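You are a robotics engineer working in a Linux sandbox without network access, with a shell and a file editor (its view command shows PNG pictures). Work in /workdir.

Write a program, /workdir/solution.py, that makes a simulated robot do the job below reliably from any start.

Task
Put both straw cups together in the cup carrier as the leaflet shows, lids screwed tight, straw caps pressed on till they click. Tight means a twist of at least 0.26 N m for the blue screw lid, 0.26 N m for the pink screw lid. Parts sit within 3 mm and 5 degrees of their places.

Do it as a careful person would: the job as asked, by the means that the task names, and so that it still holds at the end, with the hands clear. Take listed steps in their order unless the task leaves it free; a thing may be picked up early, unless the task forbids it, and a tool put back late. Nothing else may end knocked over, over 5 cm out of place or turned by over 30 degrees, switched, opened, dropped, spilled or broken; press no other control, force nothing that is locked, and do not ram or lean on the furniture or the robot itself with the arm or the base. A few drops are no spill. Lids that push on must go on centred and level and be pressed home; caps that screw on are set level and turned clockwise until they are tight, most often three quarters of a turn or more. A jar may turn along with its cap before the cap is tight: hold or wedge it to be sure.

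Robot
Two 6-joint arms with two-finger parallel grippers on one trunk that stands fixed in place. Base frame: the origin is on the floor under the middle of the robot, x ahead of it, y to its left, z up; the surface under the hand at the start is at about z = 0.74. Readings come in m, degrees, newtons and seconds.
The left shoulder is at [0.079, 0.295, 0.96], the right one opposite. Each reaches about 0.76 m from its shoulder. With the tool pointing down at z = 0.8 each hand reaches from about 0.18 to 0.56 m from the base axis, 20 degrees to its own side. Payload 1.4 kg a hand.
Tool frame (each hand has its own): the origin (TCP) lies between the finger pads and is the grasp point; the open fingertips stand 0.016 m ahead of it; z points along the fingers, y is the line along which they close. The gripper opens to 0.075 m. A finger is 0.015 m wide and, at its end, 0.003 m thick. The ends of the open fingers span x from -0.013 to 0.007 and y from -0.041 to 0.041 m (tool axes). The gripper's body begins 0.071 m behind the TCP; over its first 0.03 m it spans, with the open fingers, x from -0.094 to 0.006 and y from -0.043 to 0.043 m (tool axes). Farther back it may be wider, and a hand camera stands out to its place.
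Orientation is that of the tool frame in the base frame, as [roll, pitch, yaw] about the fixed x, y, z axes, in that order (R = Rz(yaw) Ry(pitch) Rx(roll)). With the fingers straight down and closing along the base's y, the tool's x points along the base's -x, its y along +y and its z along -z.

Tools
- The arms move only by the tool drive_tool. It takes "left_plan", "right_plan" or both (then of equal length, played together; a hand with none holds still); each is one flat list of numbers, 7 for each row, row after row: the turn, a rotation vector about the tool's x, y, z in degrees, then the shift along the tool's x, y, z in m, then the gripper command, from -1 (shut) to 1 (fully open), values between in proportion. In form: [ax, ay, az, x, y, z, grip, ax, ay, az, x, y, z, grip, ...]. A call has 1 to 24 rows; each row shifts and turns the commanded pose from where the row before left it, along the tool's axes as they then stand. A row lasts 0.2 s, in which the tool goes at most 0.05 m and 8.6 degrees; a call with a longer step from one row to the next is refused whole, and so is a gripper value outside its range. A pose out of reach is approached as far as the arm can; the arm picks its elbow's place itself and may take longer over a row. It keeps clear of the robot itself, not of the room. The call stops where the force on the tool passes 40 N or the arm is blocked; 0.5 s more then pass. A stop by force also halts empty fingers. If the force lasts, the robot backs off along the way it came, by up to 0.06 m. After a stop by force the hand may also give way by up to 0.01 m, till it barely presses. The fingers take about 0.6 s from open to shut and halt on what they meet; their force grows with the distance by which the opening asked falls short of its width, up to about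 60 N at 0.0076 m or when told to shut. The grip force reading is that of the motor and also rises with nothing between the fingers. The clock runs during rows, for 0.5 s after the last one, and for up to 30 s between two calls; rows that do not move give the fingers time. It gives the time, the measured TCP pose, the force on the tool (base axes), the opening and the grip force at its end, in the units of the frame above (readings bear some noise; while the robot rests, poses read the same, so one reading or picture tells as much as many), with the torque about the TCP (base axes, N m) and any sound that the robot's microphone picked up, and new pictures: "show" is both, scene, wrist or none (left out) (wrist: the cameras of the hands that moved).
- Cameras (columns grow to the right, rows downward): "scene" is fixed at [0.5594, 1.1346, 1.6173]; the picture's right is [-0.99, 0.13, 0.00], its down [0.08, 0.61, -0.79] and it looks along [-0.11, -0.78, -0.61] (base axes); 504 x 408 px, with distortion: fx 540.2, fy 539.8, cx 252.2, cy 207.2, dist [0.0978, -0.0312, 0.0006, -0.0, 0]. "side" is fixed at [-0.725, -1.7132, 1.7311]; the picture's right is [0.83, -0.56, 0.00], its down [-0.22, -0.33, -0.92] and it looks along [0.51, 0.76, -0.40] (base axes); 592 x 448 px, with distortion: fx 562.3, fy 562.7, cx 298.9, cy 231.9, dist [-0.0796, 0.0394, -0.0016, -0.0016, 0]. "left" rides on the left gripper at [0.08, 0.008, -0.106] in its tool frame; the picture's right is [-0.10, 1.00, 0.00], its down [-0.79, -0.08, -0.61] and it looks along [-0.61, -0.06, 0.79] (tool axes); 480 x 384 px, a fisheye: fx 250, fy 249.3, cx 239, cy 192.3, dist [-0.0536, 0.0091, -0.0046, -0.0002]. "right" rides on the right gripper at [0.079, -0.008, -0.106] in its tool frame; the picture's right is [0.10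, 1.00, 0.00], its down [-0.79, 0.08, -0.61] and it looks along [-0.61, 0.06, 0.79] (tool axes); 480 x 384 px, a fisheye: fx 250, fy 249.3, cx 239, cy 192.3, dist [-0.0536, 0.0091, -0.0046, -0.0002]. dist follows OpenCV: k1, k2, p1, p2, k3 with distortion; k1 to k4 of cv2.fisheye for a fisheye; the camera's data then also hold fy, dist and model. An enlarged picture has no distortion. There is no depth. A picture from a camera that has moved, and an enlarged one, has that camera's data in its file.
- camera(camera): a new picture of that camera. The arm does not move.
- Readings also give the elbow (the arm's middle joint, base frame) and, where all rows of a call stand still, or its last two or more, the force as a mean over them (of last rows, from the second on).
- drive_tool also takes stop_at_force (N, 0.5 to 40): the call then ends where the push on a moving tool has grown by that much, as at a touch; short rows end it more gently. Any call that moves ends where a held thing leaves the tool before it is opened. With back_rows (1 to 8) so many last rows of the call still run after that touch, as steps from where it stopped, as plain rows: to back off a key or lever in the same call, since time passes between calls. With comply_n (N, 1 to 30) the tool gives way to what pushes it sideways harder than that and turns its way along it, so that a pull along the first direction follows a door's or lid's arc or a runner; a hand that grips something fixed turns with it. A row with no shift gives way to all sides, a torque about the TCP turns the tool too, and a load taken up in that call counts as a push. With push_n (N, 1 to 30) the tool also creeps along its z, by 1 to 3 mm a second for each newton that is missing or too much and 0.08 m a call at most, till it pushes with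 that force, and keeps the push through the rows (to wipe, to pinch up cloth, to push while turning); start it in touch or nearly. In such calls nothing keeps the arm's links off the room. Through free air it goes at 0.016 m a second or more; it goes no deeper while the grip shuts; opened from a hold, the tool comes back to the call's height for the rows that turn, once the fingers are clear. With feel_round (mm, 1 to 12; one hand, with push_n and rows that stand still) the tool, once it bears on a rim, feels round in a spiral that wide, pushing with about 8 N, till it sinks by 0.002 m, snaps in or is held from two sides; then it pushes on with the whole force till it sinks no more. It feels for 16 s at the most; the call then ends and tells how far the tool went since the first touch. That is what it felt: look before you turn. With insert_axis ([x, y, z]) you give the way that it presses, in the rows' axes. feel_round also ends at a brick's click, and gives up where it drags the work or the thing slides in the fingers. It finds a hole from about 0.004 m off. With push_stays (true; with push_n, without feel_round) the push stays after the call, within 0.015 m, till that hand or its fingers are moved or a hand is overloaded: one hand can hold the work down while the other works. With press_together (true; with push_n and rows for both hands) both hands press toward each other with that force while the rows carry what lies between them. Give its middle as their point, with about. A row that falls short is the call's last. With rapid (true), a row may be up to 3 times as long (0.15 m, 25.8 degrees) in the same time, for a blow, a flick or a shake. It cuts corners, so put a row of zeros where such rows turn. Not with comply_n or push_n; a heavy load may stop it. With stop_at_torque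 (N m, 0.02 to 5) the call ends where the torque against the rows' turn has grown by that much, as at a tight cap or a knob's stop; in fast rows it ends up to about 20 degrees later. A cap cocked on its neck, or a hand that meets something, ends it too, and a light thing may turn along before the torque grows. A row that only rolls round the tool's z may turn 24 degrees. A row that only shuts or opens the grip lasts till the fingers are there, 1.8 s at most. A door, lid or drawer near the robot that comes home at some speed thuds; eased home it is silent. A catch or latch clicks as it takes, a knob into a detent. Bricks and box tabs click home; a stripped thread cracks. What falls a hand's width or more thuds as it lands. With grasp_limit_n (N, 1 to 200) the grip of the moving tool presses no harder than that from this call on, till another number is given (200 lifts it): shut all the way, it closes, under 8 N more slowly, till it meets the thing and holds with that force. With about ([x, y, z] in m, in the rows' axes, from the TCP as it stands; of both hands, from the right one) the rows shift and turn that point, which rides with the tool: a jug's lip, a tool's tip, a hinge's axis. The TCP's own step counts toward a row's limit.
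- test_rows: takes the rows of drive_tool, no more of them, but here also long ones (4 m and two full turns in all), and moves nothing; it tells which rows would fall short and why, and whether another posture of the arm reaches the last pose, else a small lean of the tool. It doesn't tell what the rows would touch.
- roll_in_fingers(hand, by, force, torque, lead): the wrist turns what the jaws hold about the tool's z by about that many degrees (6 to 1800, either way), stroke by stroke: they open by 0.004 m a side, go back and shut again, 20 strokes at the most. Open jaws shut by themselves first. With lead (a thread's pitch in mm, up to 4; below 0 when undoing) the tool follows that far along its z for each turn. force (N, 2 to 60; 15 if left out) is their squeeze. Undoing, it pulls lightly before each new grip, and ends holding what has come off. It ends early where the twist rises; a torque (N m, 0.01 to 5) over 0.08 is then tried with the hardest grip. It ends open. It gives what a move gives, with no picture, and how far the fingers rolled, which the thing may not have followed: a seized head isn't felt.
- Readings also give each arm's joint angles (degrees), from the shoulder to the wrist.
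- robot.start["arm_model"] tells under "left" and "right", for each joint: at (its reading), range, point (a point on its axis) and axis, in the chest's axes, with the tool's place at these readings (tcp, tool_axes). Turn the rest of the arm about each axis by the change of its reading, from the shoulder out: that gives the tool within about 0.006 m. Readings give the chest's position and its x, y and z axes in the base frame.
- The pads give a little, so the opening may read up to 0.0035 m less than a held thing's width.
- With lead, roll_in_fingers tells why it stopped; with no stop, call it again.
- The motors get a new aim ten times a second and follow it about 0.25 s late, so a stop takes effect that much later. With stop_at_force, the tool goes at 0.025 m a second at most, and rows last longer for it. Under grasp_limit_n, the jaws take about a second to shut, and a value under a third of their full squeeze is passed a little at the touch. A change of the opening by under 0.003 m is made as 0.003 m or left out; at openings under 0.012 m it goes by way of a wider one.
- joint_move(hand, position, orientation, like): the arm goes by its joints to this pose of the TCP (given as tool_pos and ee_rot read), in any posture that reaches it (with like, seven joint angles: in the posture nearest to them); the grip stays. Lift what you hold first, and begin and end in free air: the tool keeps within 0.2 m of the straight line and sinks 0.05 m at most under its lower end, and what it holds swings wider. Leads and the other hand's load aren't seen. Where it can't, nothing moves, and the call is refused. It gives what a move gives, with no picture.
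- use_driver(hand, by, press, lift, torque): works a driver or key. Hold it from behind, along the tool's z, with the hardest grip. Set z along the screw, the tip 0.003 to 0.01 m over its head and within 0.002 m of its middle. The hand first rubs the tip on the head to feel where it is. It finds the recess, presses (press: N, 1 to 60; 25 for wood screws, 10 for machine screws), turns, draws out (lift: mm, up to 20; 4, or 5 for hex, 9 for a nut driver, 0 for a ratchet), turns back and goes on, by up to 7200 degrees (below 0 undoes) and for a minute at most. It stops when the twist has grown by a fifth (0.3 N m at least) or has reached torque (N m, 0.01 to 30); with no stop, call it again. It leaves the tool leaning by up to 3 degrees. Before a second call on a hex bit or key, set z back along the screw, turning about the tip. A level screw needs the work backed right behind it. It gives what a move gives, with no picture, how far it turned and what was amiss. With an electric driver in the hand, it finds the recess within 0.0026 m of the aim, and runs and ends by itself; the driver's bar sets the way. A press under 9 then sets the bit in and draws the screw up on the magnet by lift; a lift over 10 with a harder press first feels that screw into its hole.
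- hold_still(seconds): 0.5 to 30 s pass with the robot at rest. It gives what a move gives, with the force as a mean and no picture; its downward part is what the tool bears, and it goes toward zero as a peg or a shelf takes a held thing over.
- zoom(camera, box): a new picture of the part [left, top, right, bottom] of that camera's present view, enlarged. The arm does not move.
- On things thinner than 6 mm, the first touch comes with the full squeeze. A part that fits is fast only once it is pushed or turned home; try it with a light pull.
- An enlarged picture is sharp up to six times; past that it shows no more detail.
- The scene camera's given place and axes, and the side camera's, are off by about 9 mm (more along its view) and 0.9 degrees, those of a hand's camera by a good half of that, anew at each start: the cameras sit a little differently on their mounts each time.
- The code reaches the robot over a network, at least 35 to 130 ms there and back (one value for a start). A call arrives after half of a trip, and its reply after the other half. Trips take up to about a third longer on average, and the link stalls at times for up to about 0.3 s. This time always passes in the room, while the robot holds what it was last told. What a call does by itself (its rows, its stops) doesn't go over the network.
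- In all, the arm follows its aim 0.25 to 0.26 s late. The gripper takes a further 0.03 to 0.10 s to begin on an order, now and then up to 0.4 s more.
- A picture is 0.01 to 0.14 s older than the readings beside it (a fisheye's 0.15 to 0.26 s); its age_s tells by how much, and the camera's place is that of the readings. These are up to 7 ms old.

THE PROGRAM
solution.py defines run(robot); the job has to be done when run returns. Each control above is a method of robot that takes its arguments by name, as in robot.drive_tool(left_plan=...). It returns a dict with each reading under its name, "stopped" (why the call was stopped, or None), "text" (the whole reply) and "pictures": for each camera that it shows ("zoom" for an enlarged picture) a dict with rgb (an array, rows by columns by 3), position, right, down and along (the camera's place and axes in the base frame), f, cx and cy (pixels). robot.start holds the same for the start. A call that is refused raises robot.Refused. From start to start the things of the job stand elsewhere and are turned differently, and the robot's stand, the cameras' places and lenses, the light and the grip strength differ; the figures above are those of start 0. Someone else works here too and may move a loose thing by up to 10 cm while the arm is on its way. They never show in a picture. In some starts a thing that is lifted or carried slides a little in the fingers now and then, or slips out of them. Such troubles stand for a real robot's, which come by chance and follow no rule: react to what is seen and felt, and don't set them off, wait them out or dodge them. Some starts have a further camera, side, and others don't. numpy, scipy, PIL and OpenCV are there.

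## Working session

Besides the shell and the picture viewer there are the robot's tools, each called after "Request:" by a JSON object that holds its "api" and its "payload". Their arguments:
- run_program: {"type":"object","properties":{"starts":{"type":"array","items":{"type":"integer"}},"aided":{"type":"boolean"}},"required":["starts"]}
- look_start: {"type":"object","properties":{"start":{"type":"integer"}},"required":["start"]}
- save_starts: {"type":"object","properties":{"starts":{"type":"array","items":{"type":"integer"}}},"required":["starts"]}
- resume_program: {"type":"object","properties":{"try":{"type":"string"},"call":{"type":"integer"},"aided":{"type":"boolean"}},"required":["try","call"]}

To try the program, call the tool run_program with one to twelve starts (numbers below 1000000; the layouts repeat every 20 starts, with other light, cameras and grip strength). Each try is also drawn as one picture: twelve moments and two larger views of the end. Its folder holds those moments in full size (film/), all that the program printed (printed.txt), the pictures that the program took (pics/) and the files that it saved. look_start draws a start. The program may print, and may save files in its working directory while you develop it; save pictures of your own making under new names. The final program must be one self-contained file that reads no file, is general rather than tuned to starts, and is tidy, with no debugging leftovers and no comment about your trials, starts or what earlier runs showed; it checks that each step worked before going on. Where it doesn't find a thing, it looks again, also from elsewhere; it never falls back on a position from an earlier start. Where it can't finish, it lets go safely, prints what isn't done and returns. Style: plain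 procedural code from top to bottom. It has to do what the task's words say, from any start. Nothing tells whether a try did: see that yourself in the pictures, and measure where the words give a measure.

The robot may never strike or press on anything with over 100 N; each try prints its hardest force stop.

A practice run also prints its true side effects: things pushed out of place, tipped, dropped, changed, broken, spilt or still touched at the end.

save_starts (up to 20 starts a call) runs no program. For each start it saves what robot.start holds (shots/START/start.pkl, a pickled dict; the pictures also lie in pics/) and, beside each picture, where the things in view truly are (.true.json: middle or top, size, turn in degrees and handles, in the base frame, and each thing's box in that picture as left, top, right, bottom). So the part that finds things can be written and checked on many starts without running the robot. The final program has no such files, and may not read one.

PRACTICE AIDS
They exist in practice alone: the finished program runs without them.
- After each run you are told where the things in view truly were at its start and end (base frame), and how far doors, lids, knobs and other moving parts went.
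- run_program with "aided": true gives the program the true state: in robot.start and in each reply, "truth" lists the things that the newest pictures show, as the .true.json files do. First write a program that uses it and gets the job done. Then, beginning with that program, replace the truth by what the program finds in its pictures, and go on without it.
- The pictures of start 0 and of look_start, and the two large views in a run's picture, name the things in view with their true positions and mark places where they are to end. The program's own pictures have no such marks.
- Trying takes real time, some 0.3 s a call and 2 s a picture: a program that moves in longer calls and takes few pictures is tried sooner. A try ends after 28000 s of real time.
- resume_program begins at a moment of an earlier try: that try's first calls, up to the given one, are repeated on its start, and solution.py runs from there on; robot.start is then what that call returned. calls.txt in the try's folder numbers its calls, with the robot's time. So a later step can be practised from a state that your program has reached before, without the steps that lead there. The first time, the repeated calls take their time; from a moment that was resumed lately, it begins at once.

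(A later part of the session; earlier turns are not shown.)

```bash
cd /workdir; wc -l src/*.py; cat dev/t68.py; sed -n 1,400p src/e_find.py
```

```text
   226 src/a_base.py
   451 src/b_vision.py
   311 src/c_motion.py
   231 src/d_look.py
   315 src/e_find.py
   223 src/f_plan.py
   427 src/g_skills.py
   117 src/h_job.py
  2301 total
exec(open('/workdir/dev/t29.py').read())
for run_ in [a for a in sys.argv[1:] if a[0]!='-']:
  for n,f in view_files(run_):
    st,v,tr=pickle.load(open(f,'rb')); L=[k for k,t in st['things'].items() if t['lost'] and k!='leaflet']
    if not L or n>135 and '46' in run_: continue
    vs,tr=load_view(f); take_in(vs); T=from_truth(tr)
    for name in L:
        if '-w' in sys.argv: things[name]['pose']=(np.array([.45,0,0]),np.eye(3))
        F=search(vs,name,wider_guesses(vs[0],name)); it=likeliest(vs[0],name)
        riv=[i for i in F if it and angle(i['pose'][1][:,2],it['pose'][1][:,2])>40]
        r=max(riv,key=lambda i:(i['fitting']-.45*i['shown']).sum(),default=None)
        print(run_[-2:],n,name,it and (it['on'],f"{it['fitting'][0]}/{it['shown'][0]}",round(merit(it),2)),it and name in T and ((1000*(middle(it)-middle(T[name]))).round(),round(angle(it['pose'][1][:,2],T[name]['pose'][1][:,2]))),'rival',r and f"{r['fitting'][0]}/{r['shown'][0]}",flush=True)
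# ---------------------------------------------------------------- finding things

WANTED = {"carrier": ("carrier", "white"), "stand": ("stand", "wood"), "leaflet": ("leaflet", "white"),
          **{f"{colour} {kind}": (kind, "white" if kind == "basket" else colour) for colour in COLOURS for kind in PROFILE}}
BASE = {f"{colour} {kind}": f"{colour} {base}" if base else "carrier" for colour in COLOURS
        for kind, base in zip(PROFILE, (None, "bumper", "cup", "cup", "lid", "straw"))}
WORK_AREA = (np.array([0.18, -0.64]), np.array([0.85, 0.64]))
LYING_LEAN = {"basket": 3.7, "straw": 1.4}
LEAFLET_LEAN = 60
STRAW_HOLE = np.array([0.03, 0, 0.005])
# Where the left hand first looks from, the right one opposite: x, y, z, tip outward, turn.
SURVEY = [(0.34, 0.39, 0.975, 0, 0), (0.48, 0.37, 0.99, 15, 0), (0.47, 0.14, 0.99, 15, 0),
          (0.35, 0.13, 0.98, 0, 0), (0.36, 0.17, 0.95, 10, -75)]
# The ways to look at a spot: tip outward, turn, how far to one side it shows, and distance.
OUTLOOKS = (0, 15, 30, 42, 55), (0, -20, 20, -40, 40, -80, 80), (0, -20, 20), (0.19, 0.23, 0.28, 0.34, 0.41)
SEARCH_SPOTS = [np.array([x, y, TABLE]) for x in (0.28, 0.46, 0.64) for y in (-0.5, -0.25, 0, 0.25, 0.5)]


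def resting(kind, spot, heading=0, tip=0):
    """The pose of a round part on the table, tipped by 0, 90 or 180 degrees toward a heading."""
    radii, heights = np.transpose(PROFILE[kind]) / 1000
    R = about("z", heading) @ about("y", tip - (tip == 90) * LYING_LEAN.get(kind, 0))
    lowest = (heights * R[2, 2] - radii * np.hypot(*R[:2, 2])).min()
    return np.array([*(spot[:2] - R[:2, 2] * heights[-1] / 2), TABLE - lowest]), R


def colour_map(picture, colour):
    tone = tones(picture["image"])[..., CHANNEL[colour]]
    return picture["free"] * (cv2.morphologyEx(tone, cv2.MORPH_TOPHAT, np.ones((13, 13))) if colour == "white" else tone)


def patches(view, colour, height):
    """The patches of a colour as they would lie at a height: middle, area and heading of each."""
    picture, camera = view["pictures"][0], compose(view["tool"], view["mount"])
    if colour not in picture:
        tone, picture[colour] = colour_map(picture, colour), []
        for level in (0.35, 0.6, 0.9):
            mask = cv2.morphologyEx((tone > level).view(np.uint8), cv2.MORPH_CLOSE, np.ones((5, 5)))
            outlines = cv2.findContours(mask, cv2.RETR_LIST, cv2.CHAIN_APPROX_SIMPLE)[0]
            picture[colour] += [outline[:, 0] for outline in outlines if cv2.contourArea(outline) > 20]
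    for outline in picture[colour]:
        points = on_level(picture, camera, outline, TABLE + height)[:, :2]
        m = cv2.moments(cv2.convexHull(1000 * points.astype(np.float32)))
        spot = np.array([m["m10"], m["m01"]]) / max(m["m00"], 1) / 1000
        slant = np.linalg.norm(spot - camera[0][:2]) / (camera[0][2] - TABLE - height)
        if slant < 1.6 and (spot > WORK_AREA[0]).all() and (spot < WORK_AREA[1]).all():
            yield spot, m["m00"], np.degrees(np.arctan2(2 * m["mu11"], m["mu20"] - m["mu02"])) / 2, slant


def guesses(view, kind, colour):
    """Poses that a thing may have at the start, going by the patches of colour in a view."""
    if kind == "carrier":
        for label, side in zip(COLOURS, (-1, 1)):
            for spot, area, heading, _ in patches(view, label, CARRIER[2] / 1000):
                for R in (about("z", heading), about("z", heading + 180)) if 300 < area < 1000 else ():
                    yield np.r_[spot, TABLE] - R @ [side * POCKET[0] / 1000, np.mean(LABEL[1:]) / 1000, 0], R
    elif kind == "leaflet":
        R = about("z", -90) @ about("x", LEAFLET_LEAN)
        for label, across in zip(COLOURS, LEAFLET_DISC):
            disc = R @ [across / 1000, LEAFLET_DISC[2] / 1000, 0]
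            for spot, area, _, _ in patches(view, label, disc[2]):
                if 1000 < area < 5000 and spot[0] > 0.55:
                    yield np.r_[spot - disc[:2], TABLE], R
    elif kind == "stand":
        for spot, area, heading, _ in patches(view, colour, STAND[2] / 2000):
            if 5000 < area < 18000:
                R = about("z", heading)
                yield np.r_[spot, TABLE], R @ about("z", 180 * (R[:, 0] @ things["stand"]["pose"][1][:, 0] < 0))
    elif kind == "cap":
        yield from lying_guesses(view, kind, colour)
    elif kind != "straw":
        width, length = 2 * max(PROFILE[kind])[0], PROFILE[kind][-1][1]
        for spot, area, _, slant in patches(view, colour, length / 2000):
            if 0.45 < area / (0.79 * width ** 2 + width * length * slant) < 1.5:
                yield resting(kind, spot)
        for spot, area, _, _ in patches(view, colour, length / 1000) if kind in ("cup", "basket") else ():
            if 0.3 < area / (0.79 * width ** 2) < 1.4:
                yield resting(kind, spot)


def lying_guesses(view, kind, colour):
    width, length = 2 * max(PROFILE[kind])[0], PROFILE[kind][-1][1]
    for spot, area, heading, slant in patches(view, colour, width / 2000):
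        if 0.4 < area / (width * length * np.hypot(1, slant)) < 1.7:
            for turn in range(0, 360, 180 if length > 1.5 * width else 60):
                yield resting(kind, spot, heading + turn, 90)


def wider_guesses(view, name):
    """More poses for a thing that was lost: as it last was, lying, or on either end wherever its colour shows."""
    (kind, colour), (p, R), last = WANTED[name], things[name]["pose"], middle(things[name])
    if kind not in PROFILE:
        yield p, R
        return
    for turn in (0, 180):
        yield resting(kind, last, np.degrees(np.arctan2(R[1, 2], R[0, 2])) + turn, 90)
    yield from lying_guesses(view, kind, colour)
    picture, camera = view["pictures"][0], compose(view["tool"], view["mount"])
    at, height = np.argwhere(colour_map(picture, colour) > 0.5)[::3, ::-1], TABLE + PROFILE[kind][-1][1] / 2000
    points = on_level(picture, camera, at, height)
    points = points[(np.linalg.norm(points - camera[0], axis=1) < 0.36) & ~hidden(points, camera[0], known().values())]
    cells, counts = np.unique(np.round(points[:, :2] / 0.016), axis=0, return_counts=True)
    for spot, tip in product([last, *0.016 * cells[np.argsort(-counts)[:50]]], (0, 180) if kind != "straw" else ()):
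        yield resting(kind, spot, 0, tip)


def perches(name):
    """What a part may rest on other than the table, and its poses there."""
    kind, base = things[name]["kind"], BASE.get(name)
    if kind == "straw" and not lost("stand"):
        for side in (-1, 1):
            yield "stand", (compose(things["stand"]["pose"], (STRAW_HOLE * [side, 1, 1], np.eye(3)))[0], np.eye(3))
    if "in_hand" in things[name] and not lost(base):
        for lift in (0, ENTRY[kind] / 2, ENTRY[kind]):
            yield base, shifted(seat_of(name), lift * UP)


def overlaps(item):
    """Whether an item on the table stands where a known thing does."""
    spot = np.r_[middle(item), 0.004][None]
    return not item["on"] and any(distances(spot, boxes_of({name: thing})).min() < 0 for name, thing in known().items())


def search(views, name, more=()):
    """Fit a thing wherever the views suggest it. Returns the fitted items that hold up."""
    made_ready(views)
    (kind, colour), tried, found = WANTED[name], [], []
    axis, others = 2 if kind in PROFILE else 0, list(known(views[0]["hand"]).values())
    poses = [pose for view in views for pose in guesses(view, kind, colour)]
    for on, pose in [*perches(name), *((None, pose) for pose in [*poses, *more])]:
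        item = dict(kind=kind, colour=colour, pose=pose, on=on, pivot=PROFILE[kind][-1][1] / 2000 if axis else 0)
        if overlaps(item) or not on and any(np.linalg.norm(pose[0] - p) < 0.008 and angle(pose[1][:, axis], R[:, axis]) < 25
                                            for p, R in tried):
            continue
        item["doubt"] = freedom(item, 1.5 if on else 12, 20) + (on == BASE.get(name, "")) * doubt_of([4, 4, 0], [2, 2, 4])
        near = sorted(views, key=lambda view: -in_sight(view, item))
        tried.append(pose)
        for count in (1, 4)[:len(views)]:
            item.update(pose=pose, views=[dict(view) for view in near[:count]])
            widest = 5 if on == "stand" else 16 if np.linalg.norm(middle(item) - near[0]["tool"][0]) < 0.17 else 12
            fit(item["views"], made_ready(item["views"]), [item], widest, others)
            if support(item) < 0.3 or overlaps(item):
                break
        else:
            found.append(dict(item, name=name))
        tried.append(item["pose"])
    return found


def in_sight(view, thing):
    """A measure of how well a view shows a thing."""
    camera, picture = compose(view["tool"], view["mount"]), view["pictures"][0]
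    points = edges_of(thing, camera[0])[0][::4]
    u, v = np.clip(pixels(picture, camera, points), 0, np.array(picture["free"].shape[::-1]) - 1).astype(int).T
    clear = picture["free"][v, u] & ~hidden(points, camera[0], known().values())
    return clear.sum() / max(1, len(clear)) / np.linalg.norm(middle(thing) - camera[0])


def merit(item):
    """How well an item fits; those on the neighbouring tables count for less."""
    return item["fitting"].sum() / (item["shown"].sum() + 40) - 4 * max(0, abs(item["pose"][0][1]) - 0.57)


def anchor(views):
    """Find the carrier with each hand, which ties both to one map. Returns whether that worked."""
    best = []
    for hand in HANDS:
        found = [item for view in views if view["hand"] == hand for item in search([view], "carrier")]
        best.append(max(found, key=merit, default=None))
        if best[-1] is None or merit(best[-1]) < 0.45:
            return False
    things["carrier"].update(pose=best[0]["pose"], lost=False, doubt=freedom(best[0], 0.1, 0.1))
    for item in best:
        view = item["views"][0]
        tool = compose(things["carrier"]["pose"], compose(inverse(item["pose"]), view["tool"]))
        doubt = made_ready([view])
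        view["tool"] = tool
        learn(fixes_from([view], doubt, fit([view], doubt, [dict(things["carrier"])], 5)))
    return True


def refit(views, widest):
    """Fit all known things and the views together, and learn the arms' errors anew from that."""
    made_ready(views)
    for view in views:
        view["expected"] = view["read"]
    postures, present = [view["posture"] for view in views], known().values()
    items = [dict(thing, doubt=freedom(thing, 40, 10)) for thing in present]
    doubt = covariance(postures, postures)
    information = np.linalg.inv(fit(views, doubt, items, widest))
    information[:len(doubt), :len(doubt)] -= np.linalg.inv(doubt + 1e-12 * np.eye(len(doubt)))
    blocks = [information[i:i + 6, i:i + 6] for i in range(0, len(information), 6)]
    errors.clear()
    learn([dict(view["posture"], information=block, evidence=block @ twist_between(view["read"], view["tool"]))
           for view, block in zip(views, blocks)])
    for thing, item, block in zip(present, items, blocks[len(views):]):
        thing.update(pose=item["pose"], doubt=np.linalg.inv(block) + freedom(thing, 1, 0.5))


def adopt(item):
    name = item["name"]
    put(name, item["pose"])
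    things[name].update(on=item["on"], lost=False, home=False, sought=False, pivot=0, doubt=freedom(item, 3, 5))
    jostled(name)


def identify(views, names):
    """Put into the map those of some lost things that the views show, the surest first."""
    for item in sorted([item for name in names for item in search(views, name)], key=merit, reverse=True):
        trace("   cand", item["name"], item["on"], item["pose"][0], item["pose"][1][:, 2], round(merit(item), 2), item["shown"])
        if things[item["name"]]["lost"] and merit(item) > 0.4 and not overlaps(item):
            adopt(item)


def survey(robot):
    """Look over the table with both hands and make the map."""
    for name, (kind, colour) in WANTED.items():
        things[name] = dict(kind=kind, colour=colour, pose=(np.array([0.45, 0, 0]), np.eye(3)), doubt=np.zeros((6, 6)),
                            on=None, held=None, lost=True, home=False, tried=[], turned=0, pressed=0)
    views = [view_of(hand, [robot.start["pictures"][hand]]) for hand in HANDS]
    for offset in (0, -0.03, 0.02):
        for x, y, z, tip, turn in SURVEY:
            goals = {hand: (np.array([x + offset, y * SIDE[hand], z + abs(offset)]),
                            about("z", turn * SIDE[hand]) @ about("y", -tip) @ FINGERS_DOWN) for hand in HANDS}
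            move_freely(robot, {hand: dense([arms[hand]["q"], joints_for(hand, goals[hand])]) for hand in HANDS}, still=2)
            views += [take_view(robot, hand) for hand in HANDS]
        for hand in HANDS:
            calibrate_camera(hand, [view["raw"][0] for view in views if view["hand"] == hand], WIDE_OPEN)
        if anchor(views):
            break
    else:
        raise Trouble("the carrier is nowhere to be seen")
    refit(views, 12)
    for kinds in (("leaflet", "stand", "cup", "bumper", "lid"), ("leaflet", "stand", *PROFILE)):
        identify(views, [name for name, thing in things.items() if thing["lost"] and thing["kind"] in kinds])
        refit(views, 7)


def outlooks(hand, spot, world):
    """Tool poses that give a close view of a spot: for each, what speaks against it, the pose and the camera's place."""
    others = [thing for thing in known().values() if np.linalg.norm(middle(thing) - spot) > 0.01]
    load, out = load_spheres(hand), spot - arm_base(hand)
    for tip, turn, aside, distance in product(*OUTLOOKS):
        R = about("z", np.degrees(np.arctan2(out[1], out[0])) + turn) @ about("y", -tip) @ FINGERS_DOWN
        eye = spot - distance * R @ about("x", aside) @ about("y", -13)[:, 2]
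        pose = eye - R @ arms[hand]["mount"][0], R
        cost, (q,) = joint_strain(hand, [pose])
        room = clearance(hand, q, WIDE_OPEN, world, load=load) if cost < np.inf and pose[0][2] > TABLE + 0.16 else 0
        if room > 0.025:
            cost += 40 * distance + 500 * max(0, 0.037 - room) + 6 * hidden(spot[None], eye, others)[0]
            yield cost + abs(aside) / 10 + abs(q - arms[hand]["q"]).max() / 60, pose, eye


def outlook(spot):
    """The hand and the tool pose that give the best close view of a spot."""
    hands = [hand for hand in HANDS if held_by(hand)] or HANDS
    options = [(cost, hand, pose) for hand in hands for cost, pose, _ in outlooks(hand, spot, obstacles(hand))]
    return min(options, key=lambda option: option[0], default=(0, None, None))[1:]


def stand_by(robot, name):
    """Have the idle hand watch a held part over its seat from another side."""
    holder, seat, options = things[name]["held"], seat_of(name), []
    hand, spot = other_hand(holder), point_on(seat, PROFILE[things[name]["kind"]][-1][1] / 1000)
    world, drop = obstacles(hand, parked=False), np.r_[seat[0] - held_pose(name)[0], 0]
    world["arm"] = [np.vstack([spheres, spheres + drop]) + [0, 0, 0, 0.015] for spheres in world["arm"]]
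    first_sight = unit(spot - compose(true_pose(holder), arms[holder]["mount"])[0])
    for cost, pose, eye in outlooks(hand, spot, world):
        cost += 12 * (unit(spot - eye) @ first_sight) ** 2 + ((angle(eye - spot, UP) - 58) / 12) ** 2
        options.append((cost + 10 * behind_spheres(spot[None], eye, world["arm"][0])[0], pose))
    if options:
        with suppress(Trouble):
            travel(robot, hand, min(options, key=lambda option: option[0])[1])
        arms[hand]["watching"] = True
    trace("stand by", hand, len(options), *[(round(min(o[0] for o in options), 1), round(np.linalg.norm(e - spot), 2), round(angle(e - spot, UP)), round(angle(spot - e, first_sight))) for e in [compose(true_pose(hand), arms[hand]["mount"])[0]] if options])


def likeliest(view, name):
    """The fitted item that best explains what a view shows of a lost thing. All but caps are likelier to stand."""
    def weight(item):
        usual = item["on"] or (abs(item["pose"][1][2, 2]) < 0.7 if item["kind"] in SLENDER else upright(item))
        return (item["fitting"] - 0.45 * item["shown"]).sum() - (0 if usual else 0.12 * item["shown"].sum())

    return max((item for item in search([view], name, wider_guesses(view, name)) if merit(item) > 0.25), key=weight, default=None)


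def find(robot, name):
    """Look for a thing, first where it was and then all over the table, until a close view shows it."""
    thing, visited = things[name], []
    spots = SEARCH_SPOTS + chance.uniform(-0.04, 0.04, 3) * [1, 1, 0]
    spots = sorted(spots, key=lambda spot: np.linalg.norm(spot - middle(thing)))
    if middle(thing)[2] > TABLE:
        spots.insert(0, middle(thing))
    while spots and len(visited) < 25:
        spot = spots.pop(0)
        visited.append(spot)
        hand, pose = outlook(spot)
        if hand:
            park(robot, other_hand(hand))
            travel(robot, hand, pose)
            thing["lost"] = True
            view = take_view(robot, hand, [(spot, EXTENT[thing["kind"]] + 0.025)])
            take_in([view])
            item = likeliest(view, name)
            trace("   cand", name, *([item["on"], item["pose"][0], item["pose"][1][:, 2], round(merit(item), 2), item["shown"]] if item else []))
            if item and merit(item) > (0.5 if thing["kind"] == "basket" else 0.4):
                adopt(item)
            elif item and cdist([middle(item)], visited).min() > 0.03:
                spots.insert(0, middle(item))
        if not thing["lost"]:
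            if np.linalg.norm(middle(thing) - spot) < 0.02:
                return
            spots.insert(0, middle(thing))
    raise Trouble(f"the {name} is nowhere to be seen")
```

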